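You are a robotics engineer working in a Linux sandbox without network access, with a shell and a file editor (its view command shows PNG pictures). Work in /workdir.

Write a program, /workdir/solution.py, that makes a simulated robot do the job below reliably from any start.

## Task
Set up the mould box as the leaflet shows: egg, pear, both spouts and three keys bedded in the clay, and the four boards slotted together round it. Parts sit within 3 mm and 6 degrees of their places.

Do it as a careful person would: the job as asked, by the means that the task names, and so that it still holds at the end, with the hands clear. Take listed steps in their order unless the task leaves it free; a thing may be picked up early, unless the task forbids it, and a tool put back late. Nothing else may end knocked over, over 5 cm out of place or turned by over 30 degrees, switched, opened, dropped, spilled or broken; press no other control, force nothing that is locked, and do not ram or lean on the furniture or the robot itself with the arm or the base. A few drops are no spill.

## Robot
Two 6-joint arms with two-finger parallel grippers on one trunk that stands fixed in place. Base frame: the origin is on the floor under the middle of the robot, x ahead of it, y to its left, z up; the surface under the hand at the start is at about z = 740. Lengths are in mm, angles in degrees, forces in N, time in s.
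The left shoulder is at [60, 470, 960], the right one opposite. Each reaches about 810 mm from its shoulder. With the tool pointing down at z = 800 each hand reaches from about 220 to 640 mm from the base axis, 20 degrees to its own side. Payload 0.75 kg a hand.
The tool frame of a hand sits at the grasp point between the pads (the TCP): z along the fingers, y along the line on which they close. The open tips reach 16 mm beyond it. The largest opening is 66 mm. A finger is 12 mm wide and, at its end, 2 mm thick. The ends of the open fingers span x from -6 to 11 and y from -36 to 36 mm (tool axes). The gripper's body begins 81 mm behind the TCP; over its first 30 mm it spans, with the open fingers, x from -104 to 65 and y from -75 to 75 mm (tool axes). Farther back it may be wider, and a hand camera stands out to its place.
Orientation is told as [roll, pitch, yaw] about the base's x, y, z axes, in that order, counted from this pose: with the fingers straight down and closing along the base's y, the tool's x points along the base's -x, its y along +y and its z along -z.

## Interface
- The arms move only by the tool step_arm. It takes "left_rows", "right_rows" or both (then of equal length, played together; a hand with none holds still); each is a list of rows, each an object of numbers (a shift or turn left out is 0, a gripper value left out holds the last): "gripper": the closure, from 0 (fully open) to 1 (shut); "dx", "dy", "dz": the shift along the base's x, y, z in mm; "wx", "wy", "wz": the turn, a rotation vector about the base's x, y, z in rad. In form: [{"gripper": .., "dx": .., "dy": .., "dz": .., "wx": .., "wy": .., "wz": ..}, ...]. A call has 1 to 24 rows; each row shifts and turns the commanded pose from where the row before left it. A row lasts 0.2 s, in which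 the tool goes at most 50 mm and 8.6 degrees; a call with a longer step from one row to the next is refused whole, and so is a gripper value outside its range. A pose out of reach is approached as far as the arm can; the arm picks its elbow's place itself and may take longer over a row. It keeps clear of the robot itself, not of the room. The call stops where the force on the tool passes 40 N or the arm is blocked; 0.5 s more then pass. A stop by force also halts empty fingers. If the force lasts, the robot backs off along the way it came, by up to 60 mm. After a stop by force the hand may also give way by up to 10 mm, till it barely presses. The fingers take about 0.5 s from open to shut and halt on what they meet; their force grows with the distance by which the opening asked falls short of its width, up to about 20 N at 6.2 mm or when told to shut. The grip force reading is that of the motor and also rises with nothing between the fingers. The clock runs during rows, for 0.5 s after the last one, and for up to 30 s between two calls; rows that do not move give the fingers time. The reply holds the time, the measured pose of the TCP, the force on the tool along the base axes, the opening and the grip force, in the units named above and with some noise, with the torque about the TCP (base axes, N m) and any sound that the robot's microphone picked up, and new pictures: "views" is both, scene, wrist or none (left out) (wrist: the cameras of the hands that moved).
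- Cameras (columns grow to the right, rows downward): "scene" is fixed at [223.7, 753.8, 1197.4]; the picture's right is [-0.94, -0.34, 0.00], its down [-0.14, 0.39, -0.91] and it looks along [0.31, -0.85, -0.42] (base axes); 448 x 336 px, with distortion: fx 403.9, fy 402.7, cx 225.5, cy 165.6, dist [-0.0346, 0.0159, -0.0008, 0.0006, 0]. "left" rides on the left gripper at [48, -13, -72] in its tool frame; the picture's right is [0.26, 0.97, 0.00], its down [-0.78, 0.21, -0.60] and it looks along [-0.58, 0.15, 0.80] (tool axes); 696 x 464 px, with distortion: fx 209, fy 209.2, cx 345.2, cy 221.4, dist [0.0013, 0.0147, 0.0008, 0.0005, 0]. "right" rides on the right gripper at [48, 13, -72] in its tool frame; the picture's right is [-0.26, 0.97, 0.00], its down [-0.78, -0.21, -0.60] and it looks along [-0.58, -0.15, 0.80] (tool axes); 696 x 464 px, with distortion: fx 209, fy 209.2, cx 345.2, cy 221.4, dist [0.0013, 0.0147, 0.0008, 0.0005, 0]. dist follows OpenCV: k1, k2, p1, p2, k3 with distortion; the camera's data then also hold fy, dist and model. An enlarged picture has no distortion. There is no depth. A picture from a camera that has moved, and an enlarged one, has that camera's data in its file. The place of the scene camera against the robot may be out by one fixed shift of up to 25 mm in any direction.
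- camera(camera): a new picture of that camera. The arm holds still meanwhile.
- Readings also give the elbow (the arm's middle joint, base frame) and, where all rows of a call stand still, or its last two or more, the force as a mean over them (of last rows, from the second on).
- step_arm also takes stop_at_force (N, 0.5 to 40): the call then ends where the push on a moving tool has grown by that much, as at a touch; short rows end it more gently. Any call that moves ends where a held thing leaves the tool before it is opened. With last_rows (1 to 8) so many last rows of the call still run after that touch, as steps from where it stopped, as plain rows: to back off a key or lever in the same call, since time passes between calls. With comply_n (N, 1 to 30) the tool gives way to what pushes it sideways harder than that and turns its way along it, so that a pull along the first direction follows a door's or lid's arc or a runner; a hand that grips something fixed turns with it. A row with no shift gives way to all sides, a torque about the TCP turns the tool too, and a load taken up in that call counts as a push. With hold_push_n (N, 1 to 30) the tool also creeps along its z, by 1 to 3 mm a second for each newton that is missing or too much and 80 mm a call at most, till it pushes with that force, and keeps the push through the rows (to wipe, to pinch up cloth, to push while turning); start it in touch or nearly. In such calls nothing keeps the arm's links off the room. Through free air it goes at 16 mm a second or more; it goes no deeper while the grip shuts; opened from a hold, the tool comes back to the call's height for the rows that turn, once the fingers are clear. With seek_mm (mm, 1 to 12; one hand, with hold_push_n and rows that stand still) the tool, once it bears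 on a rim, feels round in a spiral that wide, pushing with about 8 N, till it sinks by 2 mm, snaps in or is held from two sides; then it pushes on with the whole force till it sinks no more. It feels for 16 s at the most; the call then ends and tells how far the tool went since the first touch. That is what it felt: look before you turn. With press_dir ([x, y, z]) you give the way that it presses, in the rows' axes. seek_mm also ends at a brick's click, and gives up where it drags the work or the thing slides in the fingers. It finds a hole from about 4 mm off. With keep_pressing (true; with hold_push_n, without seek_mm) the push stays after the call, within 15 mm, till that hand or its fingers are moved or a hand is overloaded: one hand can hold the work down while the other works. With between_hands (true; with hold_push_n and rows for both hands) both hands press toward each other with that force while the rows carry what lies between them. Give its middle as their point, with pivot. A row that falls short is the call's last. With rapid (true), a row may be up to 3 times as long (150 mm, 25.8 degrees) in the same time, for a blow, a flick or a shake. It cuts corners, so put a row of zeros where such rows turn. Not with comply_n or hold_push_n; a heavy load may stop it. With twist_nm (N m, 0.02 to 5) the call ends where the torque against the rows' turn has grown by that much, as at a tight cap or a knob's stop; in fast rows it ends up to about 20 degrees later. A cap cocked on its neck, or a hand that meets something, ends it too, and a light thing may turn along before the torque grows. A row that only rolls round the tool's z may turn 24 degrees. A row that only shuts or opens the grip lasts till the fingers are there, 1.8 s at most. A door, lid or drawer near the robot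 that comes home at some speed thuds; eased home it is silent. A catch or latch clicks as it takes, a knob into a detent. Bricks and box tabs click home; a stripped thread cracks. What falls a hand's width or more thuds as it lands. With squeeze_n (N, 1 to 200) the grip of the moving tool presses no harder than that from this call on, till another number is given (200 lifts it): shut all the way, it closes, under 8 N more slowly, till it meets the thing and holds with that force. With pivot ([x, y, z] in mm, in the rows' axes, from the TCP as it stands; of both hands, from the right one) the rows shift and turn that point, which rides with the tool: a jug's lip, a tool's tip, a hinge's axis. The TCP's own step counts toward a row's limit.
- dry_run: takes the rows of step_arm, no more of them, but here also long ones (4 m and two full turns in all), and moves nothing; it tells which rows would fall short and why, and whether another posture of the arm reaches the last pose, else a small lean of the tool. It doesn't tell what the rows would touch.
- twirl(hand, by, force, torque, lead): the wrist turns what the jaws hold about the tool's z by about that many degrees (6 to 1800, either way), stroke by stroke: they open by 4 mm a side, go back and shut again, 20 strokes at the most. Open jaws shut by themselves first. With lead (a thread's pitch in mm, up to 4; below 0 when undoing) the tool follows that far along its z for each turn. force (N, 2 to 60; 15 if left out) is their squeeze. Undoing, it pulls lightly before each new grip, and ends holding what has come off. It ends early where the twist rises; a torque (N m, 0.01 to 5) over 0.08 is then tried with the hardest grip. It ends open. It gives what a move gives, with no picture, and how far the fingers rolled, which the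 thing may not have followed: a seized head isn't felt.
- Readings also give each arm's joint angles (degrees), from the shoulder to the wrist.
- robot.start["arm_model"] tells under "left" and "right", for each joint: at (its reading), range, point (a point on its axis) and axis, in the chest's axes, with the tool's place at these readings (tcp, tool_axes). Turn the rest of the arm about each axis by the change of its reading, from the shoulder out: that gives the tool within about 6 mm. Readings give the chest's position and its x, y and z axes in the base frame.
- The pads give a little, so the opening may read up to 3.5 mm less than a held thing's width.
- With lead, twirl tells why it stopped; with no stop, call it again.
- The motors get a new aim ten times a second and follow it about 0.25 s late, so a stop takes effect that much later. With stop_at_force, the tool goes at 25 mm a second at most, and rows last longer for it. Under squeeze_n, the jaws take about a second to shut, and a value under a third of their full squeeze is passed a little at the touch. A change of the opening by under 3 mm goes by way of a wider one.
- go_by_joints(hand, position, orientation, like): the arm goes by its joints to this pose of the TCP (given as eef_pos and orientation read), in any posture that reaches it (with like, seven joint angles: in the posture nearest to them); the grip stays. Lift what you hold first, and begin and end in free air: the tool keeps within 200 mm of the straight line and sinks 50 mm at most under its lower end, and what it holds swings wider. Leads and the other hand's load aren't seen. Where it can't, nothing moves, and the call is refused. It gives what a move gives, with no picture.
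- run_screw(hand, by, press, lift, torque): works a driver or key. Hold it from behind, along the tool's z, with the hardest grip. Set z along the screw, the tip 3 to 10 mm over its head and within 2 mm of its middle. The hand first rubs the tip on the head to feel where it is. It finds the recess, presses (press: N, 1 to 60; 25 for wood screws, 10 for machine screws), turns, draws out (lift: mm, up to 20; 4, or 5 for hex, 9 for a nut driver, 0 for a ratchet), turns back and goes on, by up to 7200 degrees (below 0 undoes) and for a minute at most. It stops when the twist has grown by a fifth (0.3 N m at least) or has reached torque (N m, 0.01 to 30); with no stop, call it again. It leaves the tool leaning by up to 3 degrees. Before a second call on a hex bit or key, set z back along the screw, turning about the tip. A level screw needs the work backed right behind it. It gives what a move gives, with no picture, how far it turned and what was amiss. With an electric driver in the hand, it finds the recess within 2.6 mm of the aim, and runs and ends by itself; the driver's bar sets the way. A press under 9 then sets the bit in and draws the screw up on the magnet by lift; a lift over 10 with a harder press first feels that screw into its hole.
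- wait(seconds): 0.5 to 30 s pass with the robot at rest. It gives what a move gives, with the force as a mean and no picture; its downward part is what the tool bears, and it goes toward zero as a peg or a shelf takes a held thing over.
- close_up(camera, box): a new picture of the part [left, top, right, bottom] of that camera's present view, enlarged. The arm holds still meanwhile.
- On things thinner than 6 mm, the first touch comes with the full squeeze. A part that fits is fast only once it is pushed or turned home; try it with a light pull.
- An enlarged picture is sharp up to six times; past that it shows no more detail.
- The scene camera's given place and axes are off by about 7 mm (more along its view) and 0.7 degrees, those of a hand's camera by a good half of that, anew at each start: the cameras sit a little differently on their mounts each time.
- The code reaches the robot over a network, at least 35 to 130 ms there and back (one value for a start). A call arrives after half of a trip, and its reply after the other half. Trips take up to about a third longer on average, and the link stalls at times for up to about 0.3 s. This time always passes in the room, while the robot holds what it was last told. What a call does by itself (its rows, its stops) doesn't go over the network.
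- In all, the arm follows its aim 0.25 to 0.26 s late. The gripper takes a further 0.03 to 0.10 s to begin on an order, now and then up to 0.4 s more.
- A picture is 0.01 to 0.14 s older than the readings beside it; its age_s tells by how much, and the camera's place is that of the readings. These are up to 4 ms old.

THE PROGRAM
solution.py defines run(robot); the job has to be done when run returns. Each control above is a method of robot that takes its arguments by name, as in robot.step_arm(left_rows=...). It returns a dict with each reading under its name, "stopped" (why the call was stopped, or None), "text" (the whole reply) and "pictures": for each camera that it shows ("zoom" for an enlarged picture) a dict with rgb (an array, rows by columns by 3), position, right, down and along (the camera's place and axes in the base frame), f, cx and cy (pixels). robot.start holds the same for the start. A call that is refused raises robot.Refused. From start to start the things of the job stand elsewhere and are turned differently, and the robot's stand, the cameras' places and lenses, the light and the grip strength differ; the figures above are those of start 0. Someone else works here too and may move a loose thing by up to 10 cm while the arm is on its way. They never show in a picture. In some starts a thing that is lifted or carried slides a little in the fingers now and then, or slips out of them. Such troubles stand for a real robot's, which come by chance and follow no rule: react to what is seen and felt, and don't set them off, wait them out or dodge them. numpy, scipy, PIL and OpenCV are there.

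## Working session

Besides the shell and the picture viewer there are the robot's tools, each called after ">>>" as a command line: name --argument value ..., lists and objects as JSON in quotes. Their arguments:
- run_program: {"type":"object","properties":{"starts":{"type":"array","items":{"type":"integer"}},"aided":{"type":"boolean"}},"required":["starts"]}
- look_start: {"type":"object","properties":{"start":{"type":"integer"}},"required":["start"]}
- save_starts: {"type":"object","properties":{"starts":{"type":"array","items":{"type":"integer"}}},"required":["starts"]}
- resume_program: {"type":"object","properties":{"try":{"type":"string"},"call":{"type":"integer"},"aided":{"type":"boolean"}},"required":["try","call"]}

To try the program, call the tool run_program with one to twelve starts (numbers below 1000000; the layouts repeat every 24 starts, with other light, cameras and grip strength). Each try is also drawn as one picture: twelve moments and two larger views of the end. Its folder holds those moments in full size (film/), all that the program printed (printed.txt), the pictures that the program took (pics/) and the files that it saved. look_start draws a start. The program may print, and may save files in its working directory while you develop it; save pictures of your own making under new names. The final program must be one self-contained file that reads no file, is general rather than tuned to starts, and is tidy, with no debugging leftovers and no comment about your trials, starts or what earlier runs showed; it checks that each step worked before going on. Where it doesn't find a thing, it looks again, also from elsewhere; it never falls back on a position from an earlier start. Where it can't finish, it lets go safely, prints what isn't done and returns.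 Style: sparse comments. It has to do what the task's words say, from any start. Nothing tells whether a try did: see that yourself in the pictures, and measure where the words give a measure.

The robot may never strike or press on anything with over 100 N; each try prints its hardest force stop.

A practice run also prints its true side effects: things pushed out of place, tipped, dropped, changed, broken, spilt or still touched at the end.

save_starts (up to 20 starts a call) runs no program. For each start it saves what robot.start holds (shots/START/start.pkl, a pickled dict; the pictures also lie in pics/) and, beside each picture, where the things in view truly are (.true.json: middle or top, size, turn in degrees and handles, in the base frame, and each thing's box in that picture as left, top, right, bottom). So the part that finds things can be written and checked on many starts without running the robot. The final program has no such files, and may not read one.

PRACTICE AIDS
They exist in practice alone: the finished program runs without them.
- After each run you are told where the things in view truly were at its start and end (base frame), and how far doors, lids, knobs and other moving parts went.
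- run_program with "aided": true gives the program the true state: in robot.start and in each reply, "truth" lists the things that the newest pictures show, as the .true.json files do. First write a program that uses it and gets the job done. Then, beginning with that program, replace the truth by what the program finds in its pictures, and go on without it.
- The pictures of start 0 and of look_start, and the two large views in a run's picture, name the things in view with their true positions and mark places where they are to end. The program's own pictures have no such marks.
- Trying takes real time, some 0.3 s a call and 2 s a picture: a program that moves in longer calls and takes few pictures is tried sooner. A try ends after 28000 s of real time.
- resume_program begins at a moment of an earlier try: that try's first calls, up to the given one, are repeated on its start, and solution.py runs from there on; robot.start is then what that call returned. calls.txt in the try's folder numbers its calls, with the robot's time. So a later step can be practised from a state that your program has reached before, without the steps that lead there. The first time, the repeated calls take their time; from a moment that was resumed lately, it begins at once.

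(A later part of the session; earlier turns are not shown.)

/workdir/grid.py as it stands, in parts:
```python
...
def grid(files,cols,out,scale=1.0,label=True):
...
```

View /workdir/v/a.png

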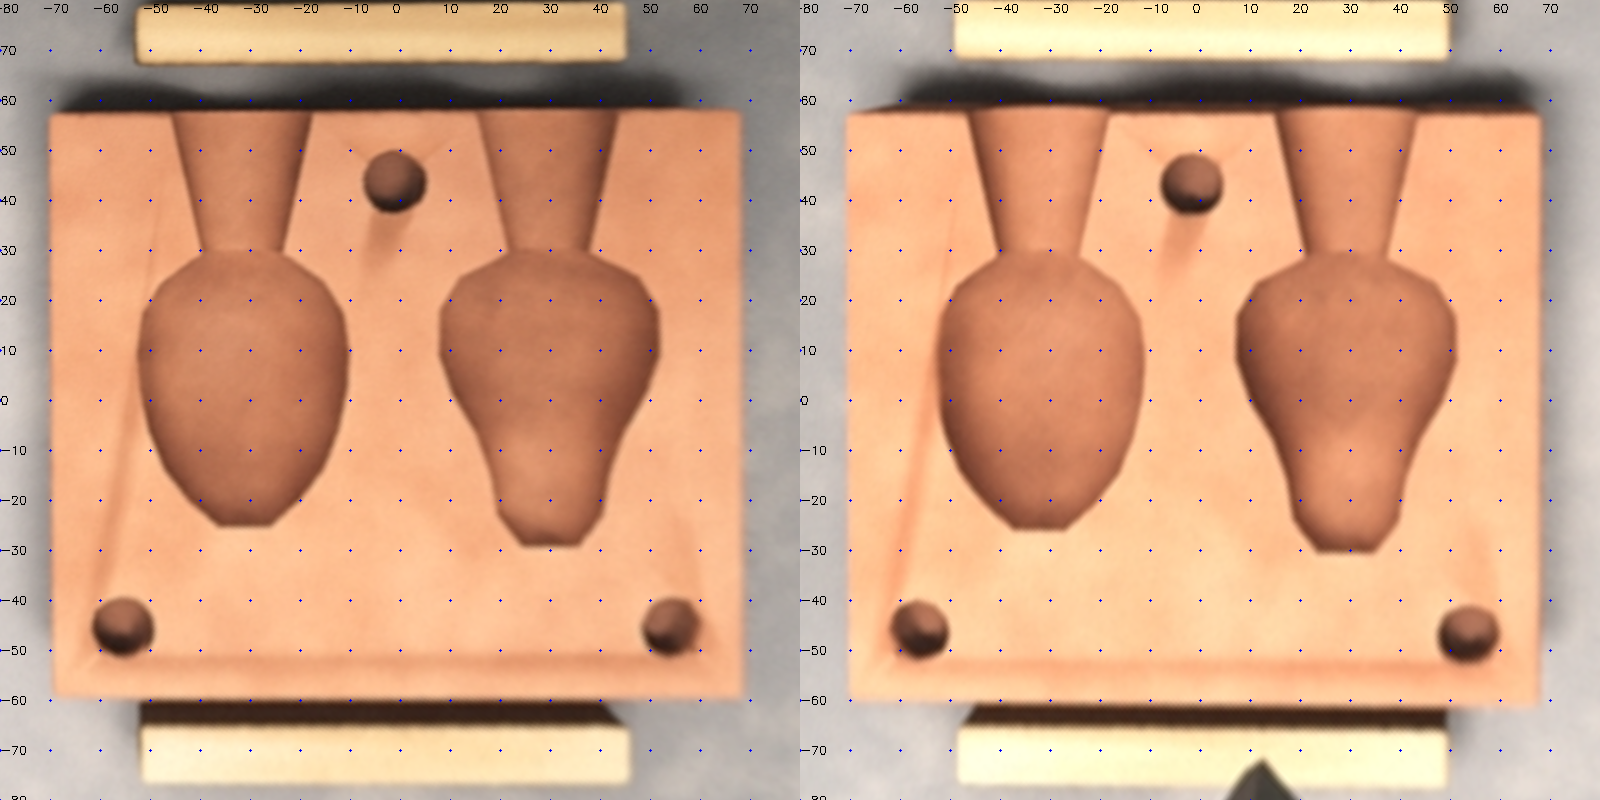

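```bash
cd /workdir && ls -la . dev runs shots/0 shots/0/pics | head -120 && cat dev/p1_math.py
```

```text
.:
total 48
drwxr-xr-x  8 agent agent 4096 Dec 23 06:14 .
drwxr-xr-x 22 root  root  4096 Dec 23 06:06 ..
drwxr-xr-x  2 agent agent 4096 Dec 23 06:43 dev
-rw-r--r--  1 agent agent  766 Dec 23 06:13 grid.py
drwxr-xr-x  2 agent agent 4096 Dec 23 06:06 pics
drwxr-xr-x 14 agent agent 4096 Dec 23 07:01 runs
drwxr-xr-x 26 agent agent 4096 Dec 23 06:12 shots
-rw-r--r--  1 agent agent 7047 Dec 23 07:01 solution.py
drwxr-xr-x  3 agent agent 4096 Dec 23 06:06 start0
-rw-r--r--  1 agent agent  634 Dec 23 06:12 tab.py
drwxr-xr-x  2 agent agent 4096 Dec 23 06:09 v

dev:
total 48
drwxr-xr-x 2 agent agent 4096 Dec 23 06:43 .
drwxr-xr-x 8 agent agent 4096 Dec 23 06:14 ..
-rw-r--r-- 1 agent agent  327 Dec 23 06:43 an_fine.py
-rw-r--r-- 1 agent agent 2903 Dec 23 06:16 base0.py
-rw-r--r-- 1 agent agent 2374 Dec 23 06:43 expA.py
-rw-r--r-- 1 agent agent 5106 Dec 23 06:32 exp_cal.py
-rw-r--r-- 1 agent agent 1343 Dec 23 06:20 kin0.py
-rw-r--r-- 1 agent agent  250 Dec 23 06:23 lay.py
-rw-r--r-- 1 agent agent 3726 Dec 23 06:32 p1_math.py
-rw-r--r-- 1 agent agent 1343 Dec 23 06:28 plot.py
-rw-r--r-- 1 agent agent 1103 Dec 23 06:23 plotlay.py

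runs:
total 56
drwxr-xr-x 14 agent agent 4096 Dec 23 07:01 .
drwxr-xr-x  8 agent agent 4096 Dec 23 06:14 ..
drwxr-xr-x  3 agent agent 4096 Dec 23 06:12 003_start1
drwxr-xr-x  4 agent agent 4096 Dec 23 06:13 004_start1
drwxr-xr-x  4 agent agent 4096 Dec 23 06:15 005_start1
drwxr-xr-x  4 agent agent 4096 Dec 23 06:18 006_start1
drwxr-xr-x  4 agent agent 4096 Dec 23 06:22 007_start1
drwxr-xr-x  4 agent agent 4096 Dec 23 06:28 008_start1
drwxr-xr-x  4 agent agent 4096 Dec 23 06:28 008_start8
drwxr-xr-x  4 agent agent 4096 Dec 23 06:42 009_start1
drwxr-xr-x  4 agent agent 4096 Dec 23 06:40 009_start15
drwxr-xr-x  4 agent agent 4096 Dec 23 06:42 009_start8
drwxr-xr-x  4 agent agent 4096 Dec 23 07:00 010_start1
drwxr-xr-x  4 agent agent 4096 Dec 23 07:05 011_start1

shots/0:
total 2352
drwxr-xr-x  3 agent agent    4096 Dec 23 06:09 .
drwxr-xr-x 26 agent agent    4096 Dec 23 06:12 ..
drwxr-xr-x  2 agent agent    4096 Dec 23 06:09 pics
-rw-r--r--  1 agent agent 2394204 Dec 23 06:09 start.pkl

shots/0/pics:
total 1116
drwxr-xr-x 2 agent agent   4096 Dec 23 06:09 .
drwxr-xr-x 3 agent agent   4096 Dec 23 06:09 ..
-rw-r--r-- 1 agent agent    272 Jan  1  1970 000_left.json
-rw-r--r-- 1 agent agent 463415 Jan  1  1970 000_left.png
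-rw-r--r-- 1 agent agent   2492 Jan  1  1970 000_left.true.json
-rw-r--r-- 1 agent agent    276 Jan  1  1970 000_right.json
-rw-r--r-- 1 agent agent 427682 Jan  1  1970 000_right.png
-rw-r--r-- 1 agent agent   2522 Jan  1  1970 000_right.true.json
-rw-r--r-- 1 agent agent    275 Jan  1  1970 000_scene.json
-rw-r--r-- 1 agent agent 210161 Jan  1  1970 000_scene.png
-rw-r--r-- 1 agent agent   2583 Jan  1  1970 000_scene.true.json
import itertools

import cv2
import numpy as np
from scipy.spatial.transform import Rotation

DEG = np.pi / 180
X, Y, Z = np.eye(3)
HANDS = ("left", "right")
TABLE = 740.0


class Trouble(Exception):
    """A step did not work."""


# ---------------------------------------------------------------- geometry

def norm(v):
    return np.linalg.norm(v, axis=-1)


def unit(v):
    v = np.asarray(v, float)
    return v / np.maximum(norm(v), 1e-12)[..., None]


def rot(vector):
    return cv2.Rodrigues(np.asarray(vector, float))[0]


def rotvec(R):
    return Rotation.from_matrix(R[:3, :3]).as_rotvec()


def frame(p=(0, 0, 0), R=np.eye(3)):
    T = np.eye(4)
    T[:3, :3], T[:3, 3] = R, p
    return T


def flat(x, y, yaw, z=TABLE):
    return frame((x, y, z), rot(Z * yaw))


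def inv(T):
    return frame(-T[:3, :3].T @ T[:3, 3], T[:3, :3].T)


def apply(T, points):
    return np.asarray(points, float) @ T[:3, :3].T + T[:3, 3]


def nudge(six):
    return frame(six[:3], rot(six[3:]))


def as_six(T):
    return np.r_[T[:3, 3], rotvec(T)]


def shifted(T, by):
    return frame(T[:3, 3] + by, T[:3, :3])


def heading(v):
    return np.arctan2(v[1], v[0])


def angle(a, b):
    return np.arccos(np.clip(unit(a) @ unit(b), -1, 1))


def wrap(a, period=2 * np.pi):
    return (a + period / 2) % period - period / 2


def turn_onto(a, b):
    return rot(unit(np.cross(a, b)) * angle(a, b))


def blend(A, B, t):
    turn = rotvec(B[:3, :3] @ A[:3, :3].T)
    return frame(A[:3, 3] + t * (B[:3, 3] - A[:3, 3]), rot(turn * t) @ A[:3, :3])


def hand_axes(yaw, lean=0.0, toward=0.0):
    """Tool axes: fingers down at this yaw, then tipped by lean toward a heading."""
    tip = rot(lean * np.array([np.sin(toward), -np.cos(toward), 0]))
    return tip @ rot(Z * yaw) @ np.diag([-1.0, 1, -1])


# -------------------------------------------------------------- kinematics

SHOULDER = {"left": np.array([60.0, 470, 960]), "right": np.array([60.0, -470, 960])}
UPPER_ARM = np.array([60.0, 0, 300])
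FOREARM, HAND = 300.0, 199.5
JOINT_LOW = np.array([-170, -100, 5, -170, -100, -170]) * DEG
JOINT_HIGH = np.array([170, 68.5, 170, 170, 122, 170]) * DEG


def forward(hand, q):
    """The tool's frame, and each joint's axis and a point on it."""
    R, axes, points, p = np.eye(3), [], [], SHOULDER[hand]
    links = (0 * Z, UPPER_ARM, FOREARM * Z, 0 * Z, 0 * Z, HAND * Z)
    for value, axis, link in zip(q, (Z, Y, Y, Z, Y, Z), links):
        axes.append(R @ axis)
        points.append(p)
        R = R @ rot(axis * value)
        p = p + R @ link
    return frame(p, R), np.array(axes), np.array(points)


def inverse(hand, T):
    """Joints (elbow up) for one frame or a stack, and the wrist's distance from the shoulder."""
    R = T[..., :3, :3]
    w = T[..., :3, 3] - HAND * R[..., 2] - SHOULDER[hand]
    span, upper, crank = norm(w), norm(UPPER_ARM), np.arctan2(UPPER_ARM[0], UPPER_ARM[2])
    q0 = np.arctan2(w[..., 1], w[..., 0])
    q1 = np.arctan2(norm(w[..., :2]), w[..., 2]) - crank - np.arccos(
        np.clip((upper**2 + span**2 - FOREARM**2) / (2 * upper * span), -1, 1))
    q2 = crank + np.arccos(np.clip((span**2 - upper**2 - FOREARM**2) / (2 * upper * FOREARM), -1, 1))
    c0, s0, c, s = np.cos(q0), np.sin(q0), np.cos(q1 + q2), np.sin(q1 + q2)
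    fore = np.stack([np.stack(row, -1) for row in ((c0 * c, s0 * c, -s), (-s0, c0, 0 * s), (c0 * s, s0 * s, c))], -2)
    M = fore @ R
    return np.stack([q0, q1, q2, np.arctan2(M[..., 1, 2], M[..., 0, 2]), np.arccos(np.clip(M[..., 2, 2], -1, 1)),
                     np.arctan2(M[..., 2, 1], -M[..., 2, 0])], -1), span


def jacobian(hand, q, point):
    _, axes, points = forward(hand, q)
    return np.vstack([np.cross(axes, point - points).T, axes.T])
```

```bash
cd /workdir && cat dev/expA.py dev/exp_cal.py grid.py dev/lay.py && cat shots/0/pics/*scene.true.json | head -80
```

```text
import pickle
DEAD=np.array([.32,.68,.6,.17,.17,.25])*DEG
class A:
    def __init__(s,robot,h,log):
        s.r,s.h,s.log=robot,h,log; s.read(robot.start); s.cmd=s.T.copy(); s.slack=np.zeros(6)
    def read(s,r):
        s.last=r; s.T=frame(r[s.h+'_eef_pos'],Rotation.from_euler('xyz',r[s.h+'_orientation'],degrees=True).as_matrix()@np.diag([-1.,1,-1])); s.q=inverse(s.h,s.T)[0]
    def sync(s,T):
        o=Rotation.from_matrix(T[:3,:3]@np.diag([-1.,1,-1])).as_euler('xyz',degrees=True)
        r=s.r.go_by_joints(hand=s.h,position=T[:3,3].tolist(),orientation=o.tolist(),like=s.last[s.h+'_joint angles'])
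        s.cmd=T.copy(); s.read(r); print('sync',r['time_s'],r['stopped'],np.round(s.T[:3,3]-T[:3,3],1),np.round(rotvec(s.T[:3,:3]@T[:3,:3].T)/DEG,1))
    def play(s,poses,pad=0,**k):
        rows=[];q0=s.q;c0=inverse(s.h,s.cmd)[0]
        for T in poses:
            d=np.r_[T[:3,3]-s.cmd[:3,3],rotvec(T[:3,:3]@s.cmd[:3,:3].T)]; s.cmd=T
            rows.append(dict(zip(('dx','dy','dz','wx','wy','wz'),d.tolist())))
        rows+=[{'dx':0.}]*pad
        for i in range(0,len(rows),24):
            r=s.r.step_arm(**{s.h+'_rows':rows[i:i+24]},**k)
            if r['stopped']: print('STOP',r['stopped'])
        s.read(r)
        dq=s.q-q0; dc=inverse(s.h,s.cmd)[0]-c0
        s.slack=np.where(abs(dq)>1*DEG,np.sign(dq),np.clip(s.slack+(dc-dq)/DEAD,-1,1))
        s.log.append(('move',s.h,s.cmd,s.q,s.slack,r['time_s'],r[s.h+'_ft_force']))
    def goq(s,q,**k):
        q0=inverse(s.h,s.cmd)[0]
        ts=np.linspace(0,1,60); Ts=[forward(s.h,q0+t*(q-q0))[0] for t in ts]
        L=np.r_[0,np.cumsum([max(norm(a[:3,3]-b[:3,3])/40,norm(rotvec(a[:3,:3].T@b[:3,:3]))/.13) for a,b in zip(Ts,Ts[1:])])]
        n=int(np.ceil(L[-1]))
        s.play([forward(s.h,q0+np.interp(l,L,ts)*(q-q0))[0] for l in np.linspace(0,L[-1],n+1)[1:]],**k)
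    def settle(s,q,tol=.5,n=10):
        goal=forward(s.h,q)[0]; errs=[]
        for i in range(n):
            e=norm(s.T[:3,3]-goal[:3,3]); ea=norm(rotvec(s.T[:3,:3].T@goal[:3,:3]))/DEG; errs.append(round(float(e),1))
            if e<tol and ea<.5: break
            err=q-s.q; J=jacobian(s.h,s.q,goal[:3,3]); eff=abs(err)*np.maximum(norm(J[:3].T),100)
            step=np.where(eff>.4*tol,.85*err+(np.sign(err)-s.slack)*DEAD*.85,0)
            s.play([forward(s.h,inverse(s.h,s.cmd)[0]+step)[0]],pad=1)
        print('settle',errs)
import pickle
DEAD=np.array([.32,.68,.6,.17,.17,.25])*DEG
class A:
    def __init__(s,robot,h,log):
        s.r,s.h,s.log=robot,h,log; s.read(robot.start); s.cmd=s.T.copy(); s.slack=np.zeros(6)
    def read(s,r):
        s.last=r; s.T=frame(r[s.h+'_eef_pos'],Rotation.from_euler('xyz',r[s.h+'_orientation'],degrees=True).as_matrix()@np.diag([-1.,1,-1])); s.q=inverse(s.h,s.T)[0]
    def sync(s,T):
        o=Rotation.from_matrix(T[:3,:3]@np.diag([-1.,1,-1])).as_euler('xyz',degrees=True)
        r=s.r.go_by_joints(hand=s.h,position=T[:3,3].tolist(),orientation=o.tolist(),like=s.last[s.h+'_joint angles'])
        s.cmd=T.copy(); s.read(r); print('sync',r['time_s'],r['stopped'],np.round(s.T[:3,3]-T[:3,3],1),np.round(rotvec(s.T[:3,:3]@T[:3,:3].T)/DEG,1))
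    def play(s,poses,pad=0,**k):
        rows=[];q0=s.q;c0=inverse(s.h,s.cmd)[0]
        for T in poses:
            d=np.r_[T[:3,3]-s.cmd[:3,3],rotvec(T[:3,:3]@s.cmd[:3,:3].T)]; s.cmd=T
            rows.append(dict(zip(('dx','dy','dz','wx','wy','wz'),d.tolist())))
        rows+=[{'dx':0.}]*pad
        for i in range(0,len(rows),24):
            r=s.r.step_arm(**{s.h+'_rows':rows[i:i+24]},**k)
            if r['stopped']: print('STOP',r['stopped'])
        s.read(r)
        dq=s.q-q0; dc=inverse(s.h,s.cmd)[0]-c0
        s.slack=np.where(abs(dq)>1*DEG,np.sign(dq),np.clip(s.slack+(dc-dq)/DEAD,-1,1))
        s.log.append(('move',s.h,s.cmd,s.q,s.slack,r['time_s'],r[s.h+'_ft_force']))
    def goq(s,q,**k):
        q0=inverse(s.h,s.cmd)[0]
        ts=np.linspace(0,1,60); Ts=[forward(s.h,q0+t*(q-q0))[0] for t in ts]
        L=np.r_[0,np.cumsum([max(norm(a[:3,3]-b[:3,3])/40,norm(rotvec(a[:3,:3].T@b[:3,:3]))/.13) for a,b in zip(Ts,Ts[1:])])]
        n=int(np.ceil(L[-1]))
        s.play([forward(s.h,q0+np.interp(l,L,ts)*(q-q0))[0] for l in np.linspace(0,L[-1],n+1)[1:]],**k)
    def settle(s,q,tol=.5,n=10):
        goal=forward(s.h,q)[0]; errs=[]
        for i in range(n):
            e=norm(s.T[:3,3]-goal[:3,3]); ea=norm(rotvec(s.T[:3,:3].T@goal[:3,:3]))/DEG; errs.append(round(float(e),1))
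            if e<tol and ea<.5: break
            err=q-s.q; J=jacobian(s.h,s.q,goal[:3,3]); eff=abs(err)*np.maximum(norm(J[:3].T),100)
            step=np.where(eff>.4*tol,.85*err+(np.sign(err)-s.slack)*DEAD*.85,0)
            s.play([forward(s.h,inverse(s.h,s.cmd)[0]+step)[0]],pad=1)
        print('settle',errs)
def proj(pic,P):
    d=np.asarray(P)-pic['position']; z=d@pic['along']
    return np.c_[pic['cx']+pic['f']*(d@pic['right'])/z,pic['cy']+pic['f']*(d@pic['down'])/z]
def run(robot):
    log=[]; rng=np.random.default_rng(int(abs(robot.start['left_eef_pos'][0])*10))
    m=[t for t in robot.start['truth'] if t['name']=='mould board'][0]
    M=flat(*m['centre'][:2],m['yaw']*DEG)
    arms={h:A(robot,h,log) for h in HANDS}
    park={h:frame((260,s*480,1080),hand_axes(0)) for h,s in (('left',1),('right',-1))}
    mount={h:inv(arms[h].T)@frame(p['position'],np.c_[p['right'],p['down'],p['along']]) for h,p in robot.start['pictures'].items() if h!='scene'}
    log.append(('start',robot.start))
    try:
        for h,a in arms.items():
            log.append(('init',h,a.T,a.q)); a.goq(inverse(h,park[h])[0],pad=2); a.sync(park[h]); log.append(('sync',h,a.T,a.q))
        for h,a in arms.items():
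            for g in (0,.35,.7,1.0):
                r=robot.step_arm(**{h+'_rows':[{'gripper':g},{'dx':0.},{'dx':0.}]},views='wrist'); a.read(r)
                log.append(('finger',h,r[h+'_finger_gap'],a.T,r['pictures'][h]))
                log.append(('finger',h,r[h+'_finger_gap'],a.T,robot.close_up(camera=h,box=[200,120,500,320])['pictures']['zoom']))
            robot.step_arm(**{h+'_rows':[{'gripper':0.}]})
            k=0
            while k<14:
                R=hand_axes(rng.uniform(-np.pi,np.pi),rng.uniform(0,50)*DEG,heading(M[:3,3]-SHOULDER[h])+rng.normal()*.8)
                C=R@mount[h][:3,:3]; d=C@unit([rng.uniform(-.4,.4),rng.uniform(-.6,-.35),1])
                T=frame(apply(M,(0,0,40))-d*rng.uniform(190,340)-R@mount[h][:3,3],R)
                q,span=inverse(h,T)
                if span>592 or span<330 or (q<JOINT_LOW).any() or (q>JOINT_HIGH).any() or q[4]<25*DEG or abs(q[3])>80*DEG or T[2,3]<900 or T[0,3]>650 or T[0,3]<260 or d[2]>-.6 or apply(T,(-110,0,-90))[2]<890 or apply(T,(70,0,-80))[2]<890: continue
                k+=1
                up=inverse(h,frame(SHOULDER[h]+[380*np.cos(q[0]),380*np.sin(q[0]),90],hand_axes(q[0])))[0]; up[5]=q[5]
                a.goq(up); a.goq(q,pad=1); a.settle(q)
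                Tc=a.T@mount[h]; pic=dict(position=Tc[:3,3],right=Tc[:3,0],down=Tc[:3,1],along=Tc[:3,2],f=209,cx=345,cy=221)
                uv=proj(pic,apply(M,[(x,y,z) for x in(-105,105) for y in(-95,95) for z in (16,46)]))
                lo=np.maximum(uv.min(0)-8,0); hi=np.minimum(uv.max(0)+8,[696,300])
                r=robot.close_up(camera=h,box=[int(v) for v in np.r_[lo,hi]])
                log.append(('mould',h,a.q,a.slack,a.T,r['pictures']['zoom']))
                up[5]=q[5]; a.goq(up)
            a.goq(inverse(h,park[h])[0])
    finally:
        pickle.dump(log,open('log.pkl','wb'))
import cv2,numpy as np,sys
def grid(files,cols,out,scale=1.0,label=True):
    ims=[cv2.imread(f) if isinstance(f,str) else f for f in files]
    if scale!=1: ims=[cv2.resize(i,None,fx=scale,fy=scale,interpolation=cv2.INTER_CUBIC if scale>1 else cv2.INTER_AREA) for i in ims]
    h=max(i.shape[0] for i in ims); w=max(i.shape[1] for i in ims)
    rows=(len(ims)+cols-1)//cols
    g=np.zeros((rows*h,cols*w,3),np.uint8)
    for k,i in enumerate(ims):
        y,x=(k//cols)*h,(k%cols)*w
        g[y:y+i.shape[0],x:x+i.shape[1]]=i
        if label and isinstance(files[k],str): cv2.putText(g,files[k].split('/')[-1][:-4],(x+3,y+14),0,0.5,(0,255,255),1)
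    cv2.imwrite(out,g)
if __name__=='__main__':
    grid(sys.argv[3:],int(sys.argv[1]),'v/a.png',float(sys.argv[2]))
import json,numpy as np
def layout(i):
    seen={}
    for c in ('scene','left','right'):
        for t in json.load(open(f'/workdir/shots/{i}/pics/000_{c}.true.json'))['things']: seen[(t['name'],tuple(t['centre']))]=t
    return list(seen.values())
{"time_s": 0.0, "things": [{"name": "mould board", "centre": [495.0, 1.0, 763.0], "size": [220.0, 200.0, 46.0], "yaw": -93.0, "tilt": 0, "foot_top_z": [740.0, 786.0], "box": [161, 176, 280, 242]}, {"name": "clay egg", "centre": [489.0, -422.0, 759.0], "size": [40.0, 52.0, 40.0], "yaw": -75.0, "tilt": 17, "foot_top_z": [730.0, 787.0], "box": [263, 134, 280, 146]}, {"name": "pouring spout", "centre": [395.0, -245.0, 774.0], "size": [26.0, 27.0, 26.0], "yaw": -82.0, "tilt": 0, "foot_top_z": [761.0, 787.0], "box": [285, 156, 296, 166]}, {"name": "clay pear", "centre": [681.0, -148.0, 757.0], "size": [42.0, 56.0, 42.0], "yaw": 129.0, "tilt": 33, "foot_top_z": [720.0, 793.0], "box": [170, 156, 190, 173]}, {"name": "pouring spout", "centre": [411.0, -354.0, 774.0], "size": [26.0, 27.0, 26.0], "yaw": -82.0, "tilt": 0, "foot_top_z": [761.0, 787.0], "box": [288, 142, 298, 151]}, {"name": "mould key", "centre": [648.0, 100.0, 753.0], "size": [19.0, 19.0, 26.0], "yaw": -155.0, "tilt": 0, "foot_top_z": [740.0, 765.0], "box": [138, 208, 147, 221]}, {"name": "mould key", "centre": [509.0, -314.0, 753.0], "size": [19.0, 19.0, 26.0], "yaw": -94.0, "tilt": 0, "foot_top_z": [740.0, 765.0], "box": [253, 150, 260, 159]}, {"name": "mould key", "centre": [346.0, -116.0, 753.0], "size": [19.0, 19.0, 26.0], "yaw": -90.0, "tilt": 0, "foot_top_z": [740.0, 765.0], "box": [295, 187, 304, 198]}, {"name": "long board", "centre": [381.0, 290.0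, 788.0], "size": [188.0, 9.0, 80.0], "yaw": -119.0, "tilt": 0, "foot_top_z": [748.0, 828.0], "box": [176, 242, 275, 338]}, {"name": "short board", "centre": [421.0, 267.0, 788.0], "size": [168.0, 9.0, 80.0], "yaw": -119.0, "tilt": 0, "foot_top_z": [748.0, 828.0], "box": [163, 232, 251, 317]}, {"name": "long board", "centre": [461.0, 245.0, 788.0], "size": [188.0, 9.0, 80.0], "yaw": -119.0, "tilt": 0, "foot_top_z": [748.0, 828.0], "box": [142, 218, 237, 303]}, {"name": "short board", "centre": [501.0, 222.0, 788.0], "size": [168.0, 9.0, 80.0], "yaw": -119.0, "tilt": 0, "foot_top_z": [748.0, 828.0], "box": [132, 210, 216, 286]}, {"name": "model rest", "centre": [385.0, -271.0, 755.0], "size": [230.0, 80.0, 30.0], "yaw": -82.0, "tilt": 0, "foot_top_z": [740.0, 770.0], "box": [277, 150, 310, 190]}, {"name": "board rack", "centre": [441.0, 256.0, 754.0], "size": [80.0, 180.0, 28.0], "yaw": -119.0, "tilt": 0, "foot_top_z": [740.0, 768.0], "box": [191, 288, 257, 331]}, {"name": "key block", "centre": [555.0, -235.0, 748.0], "size": [150.0, 40.0, 16.0], "yaw": -90.0, "tilt": 0, "foot_top_z": [740.0, 756.0], "box": [217, 150, 247, 178]}]}
```

```bash
cd /workdir && python3 grid.py 2 1 start0/pics/000_scene.png start0/pics/000_right.png start0/pics/000_left.png && ls runs/006_start1/pics runs/009_start8/pics | head -100; ls pics v
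```

```text
runs/006_start1/pics:
000_left.json
000_left.png
000_right.json
000_right.png
000_scene.json
000_scene.png
002_right.json
002_right.png
003_zoom.json
003_zoom.png
004_zoom.json
004_zoom.png
005_zoom.json
005_zoom.png
007_zoom.json
007_zoom.png
008_zoom.json
008_zoom.png
009_zoom.json
009_zoom.png
010_right.json
010_right.png
011_zoom.json
011_zoom.png
012_right.json
012_right.png
013_zoom.json
013_zoom.png
014_right.json
014_right.png
015_zoom.json
015_zoom.png
016_right.json
016_right.png
018_zoom.json
018_zoom.png
019_right.json
019_right.png
020_zoom.json
020_zoom.png
021_right.json
021_right.png
023_zoom.json
023_zoom.png
024_right.json
024_right.png
025_zoom.json
025_zoom.png
026_right.json
026_right.png
028_zoom.json
028_zoom.png
029_right.json
029_right.png
030_zoom.json
030_zoom.png
031_right.json
031_right.png
033_zoom.json
033_zoom.png
035_left.json
035_left.png
036_zoom.json
036_zoom.png
037_left.json
037_left.png
039_zoom.json
039_zoom.png
040_left.json
040_left.png
041_zoom.json
041_zoom.png
042_left.json
042_left.png
044_zoom.json
044_zoom.png
045_left.json
045_left.png
046_zoom.json
046_zoom.png

runs/009_start8/pics:
000_left.json
000_left.png
000_right.json
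000_right.png
000_scene.json
000_scene.png
006_left.json
006_left.png
007_zoom.json
007_zoom.png
008_left.json
008_left.png
009_zoom.json
009_zoom.png
010_left.json
010_left.png
011_zoom.json
pics:

v:
a.png
```

View /workdir/v/a.png

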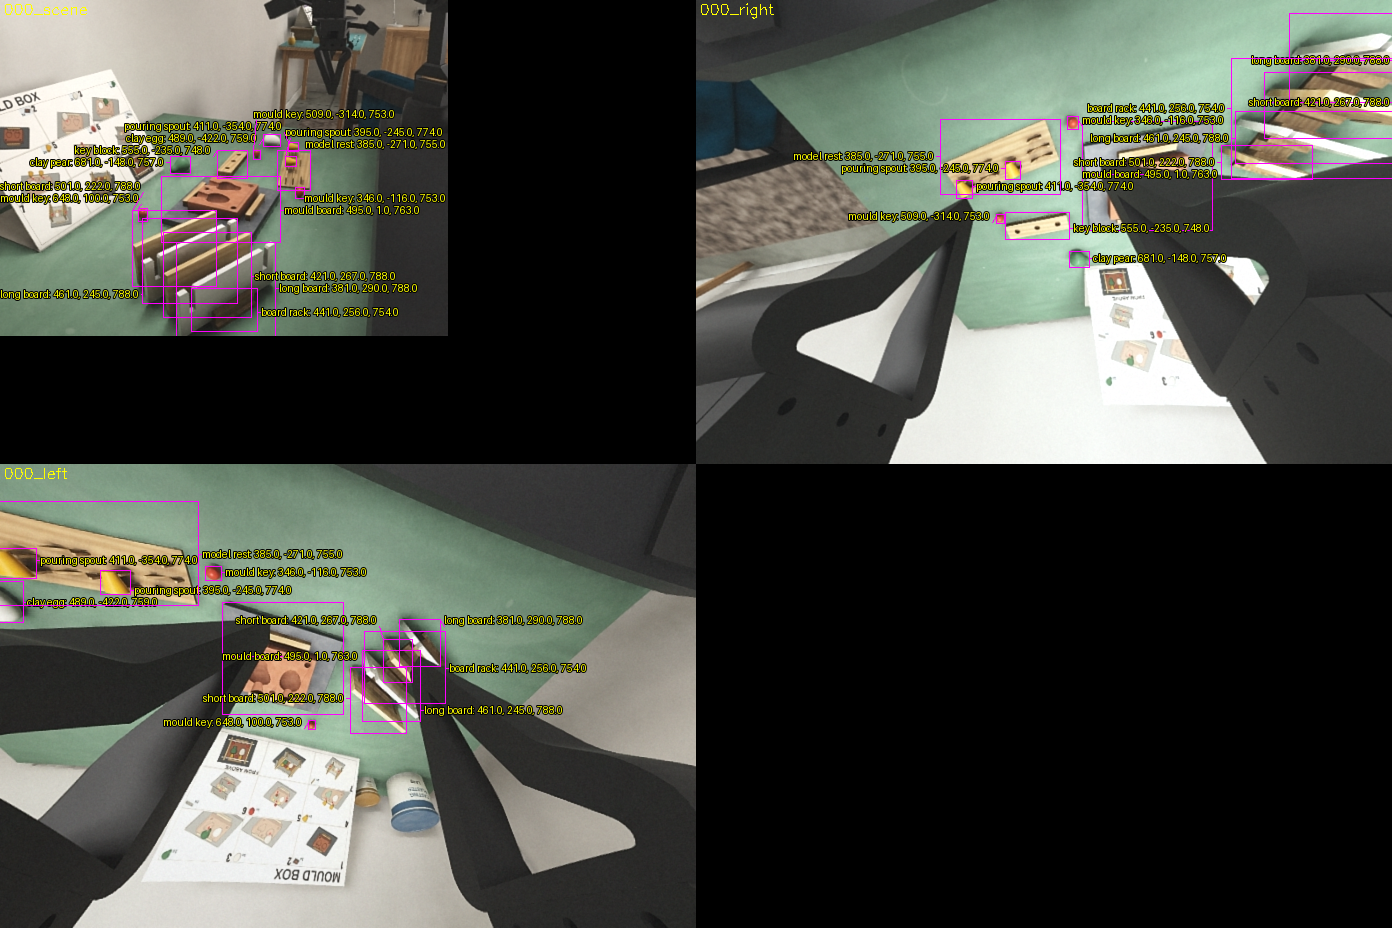

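```bash
cd /workdir && python3 grid.py 4 0.6 runs/006_start1/pics/*zoom.png
```

```text
(no output)
```

View /workdir/v/a.png

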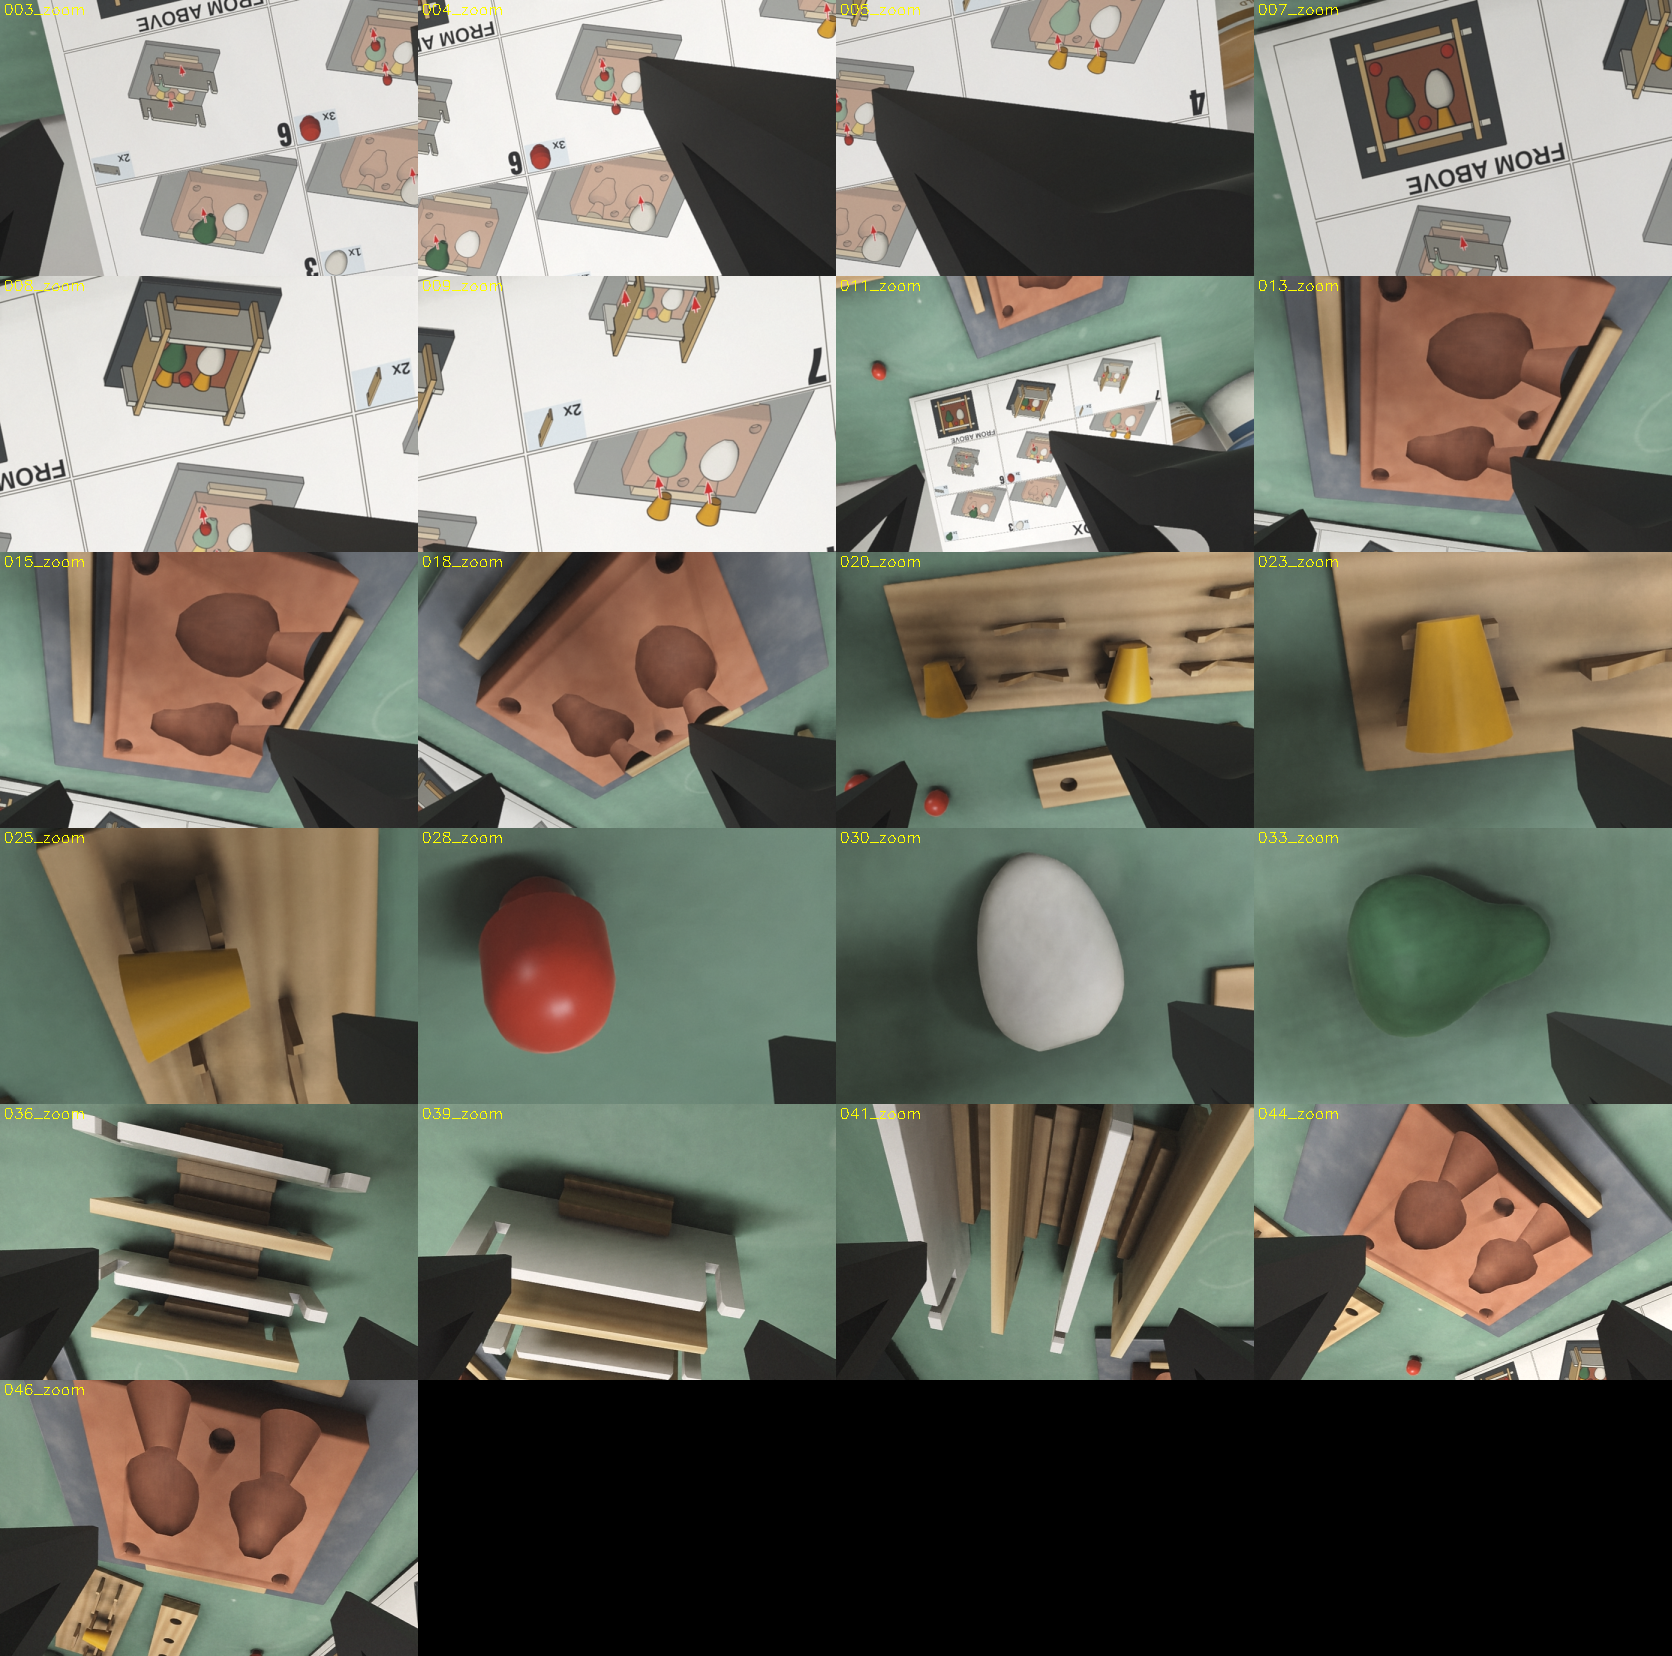

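```bash
cd /workdir && cat > dev/cal.py <<'E'
import pickle,numpy as np
TRUE={8:(348,45,102),1:(552,-1,10),15:(432,-28,89)}
def load(s): return pickle.load(open(f'/workdir/runs/009_start{s}/log.pkl','rb'))
E
python3 - <<'E'
import sys; sys.path+=['.','dev']
from cal import *; from grid import grid
ims=[]
for s in (8,1,15):
    L=load(s); m=[e for e in L if e[0]=='mould']
    ims+=[e[5]['rgb'][...,::-1] for e in m[1::5]][:5]
    print({k:(v if k!='rgb' else v.shape) for k,v in m[0][5].items()})
    f=[e for e in L if e[0]=='finger']
    ims+=[f[1][4]['rgb'][...,::-1],f[5][4]['rgb'][...,::-1],f[15][4]['rgb'][...,::-1]]
grid(ims,4,'v/a.png',0.6)
E
```

```text
{'position': array([337.2, 229.5, 966.6]), 'right': array([ 0.7995,  0.5397, -0.2638]), 'down': array([ 0.4085, -0.1667,  0.8974]), 'along': array([ 0.4403, -0.8252, -0.3537]), 'f': 466.8, 'cx': 431.3, 'cy': 509.7, 'age_s': 0.093, 'rgb': (460, 696, 3)}
{'position': array([ 380.6,   15.7, 1017.8]), 'right': array([-0.0713,  0.9472, -0.3128]), 'down': array([0.5113, 0.3039, 0.8039]), 'along': array([ 0.8564, -0.1026, -0.506 ]), 'f': 479.5, 'cx': 221.7, 'cy': 481.3, 'age_s': 0.043, 'rgb': (460, 696, 3)}
{'position': array([260.7,  81.8, 958.6]), 'right': array([-0.3332,  0.8512, -0.4055]), 'down': array([0.4222, 0.5193, 0.743 ]), 'along': array([ 0.843 ,  0.0763, -0.5324]), 'f': 454.2, 'cx': 498.2, 'cy': 471.5, 'age_s': 0.091, 'rgb': (460, 696, 3)}
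```

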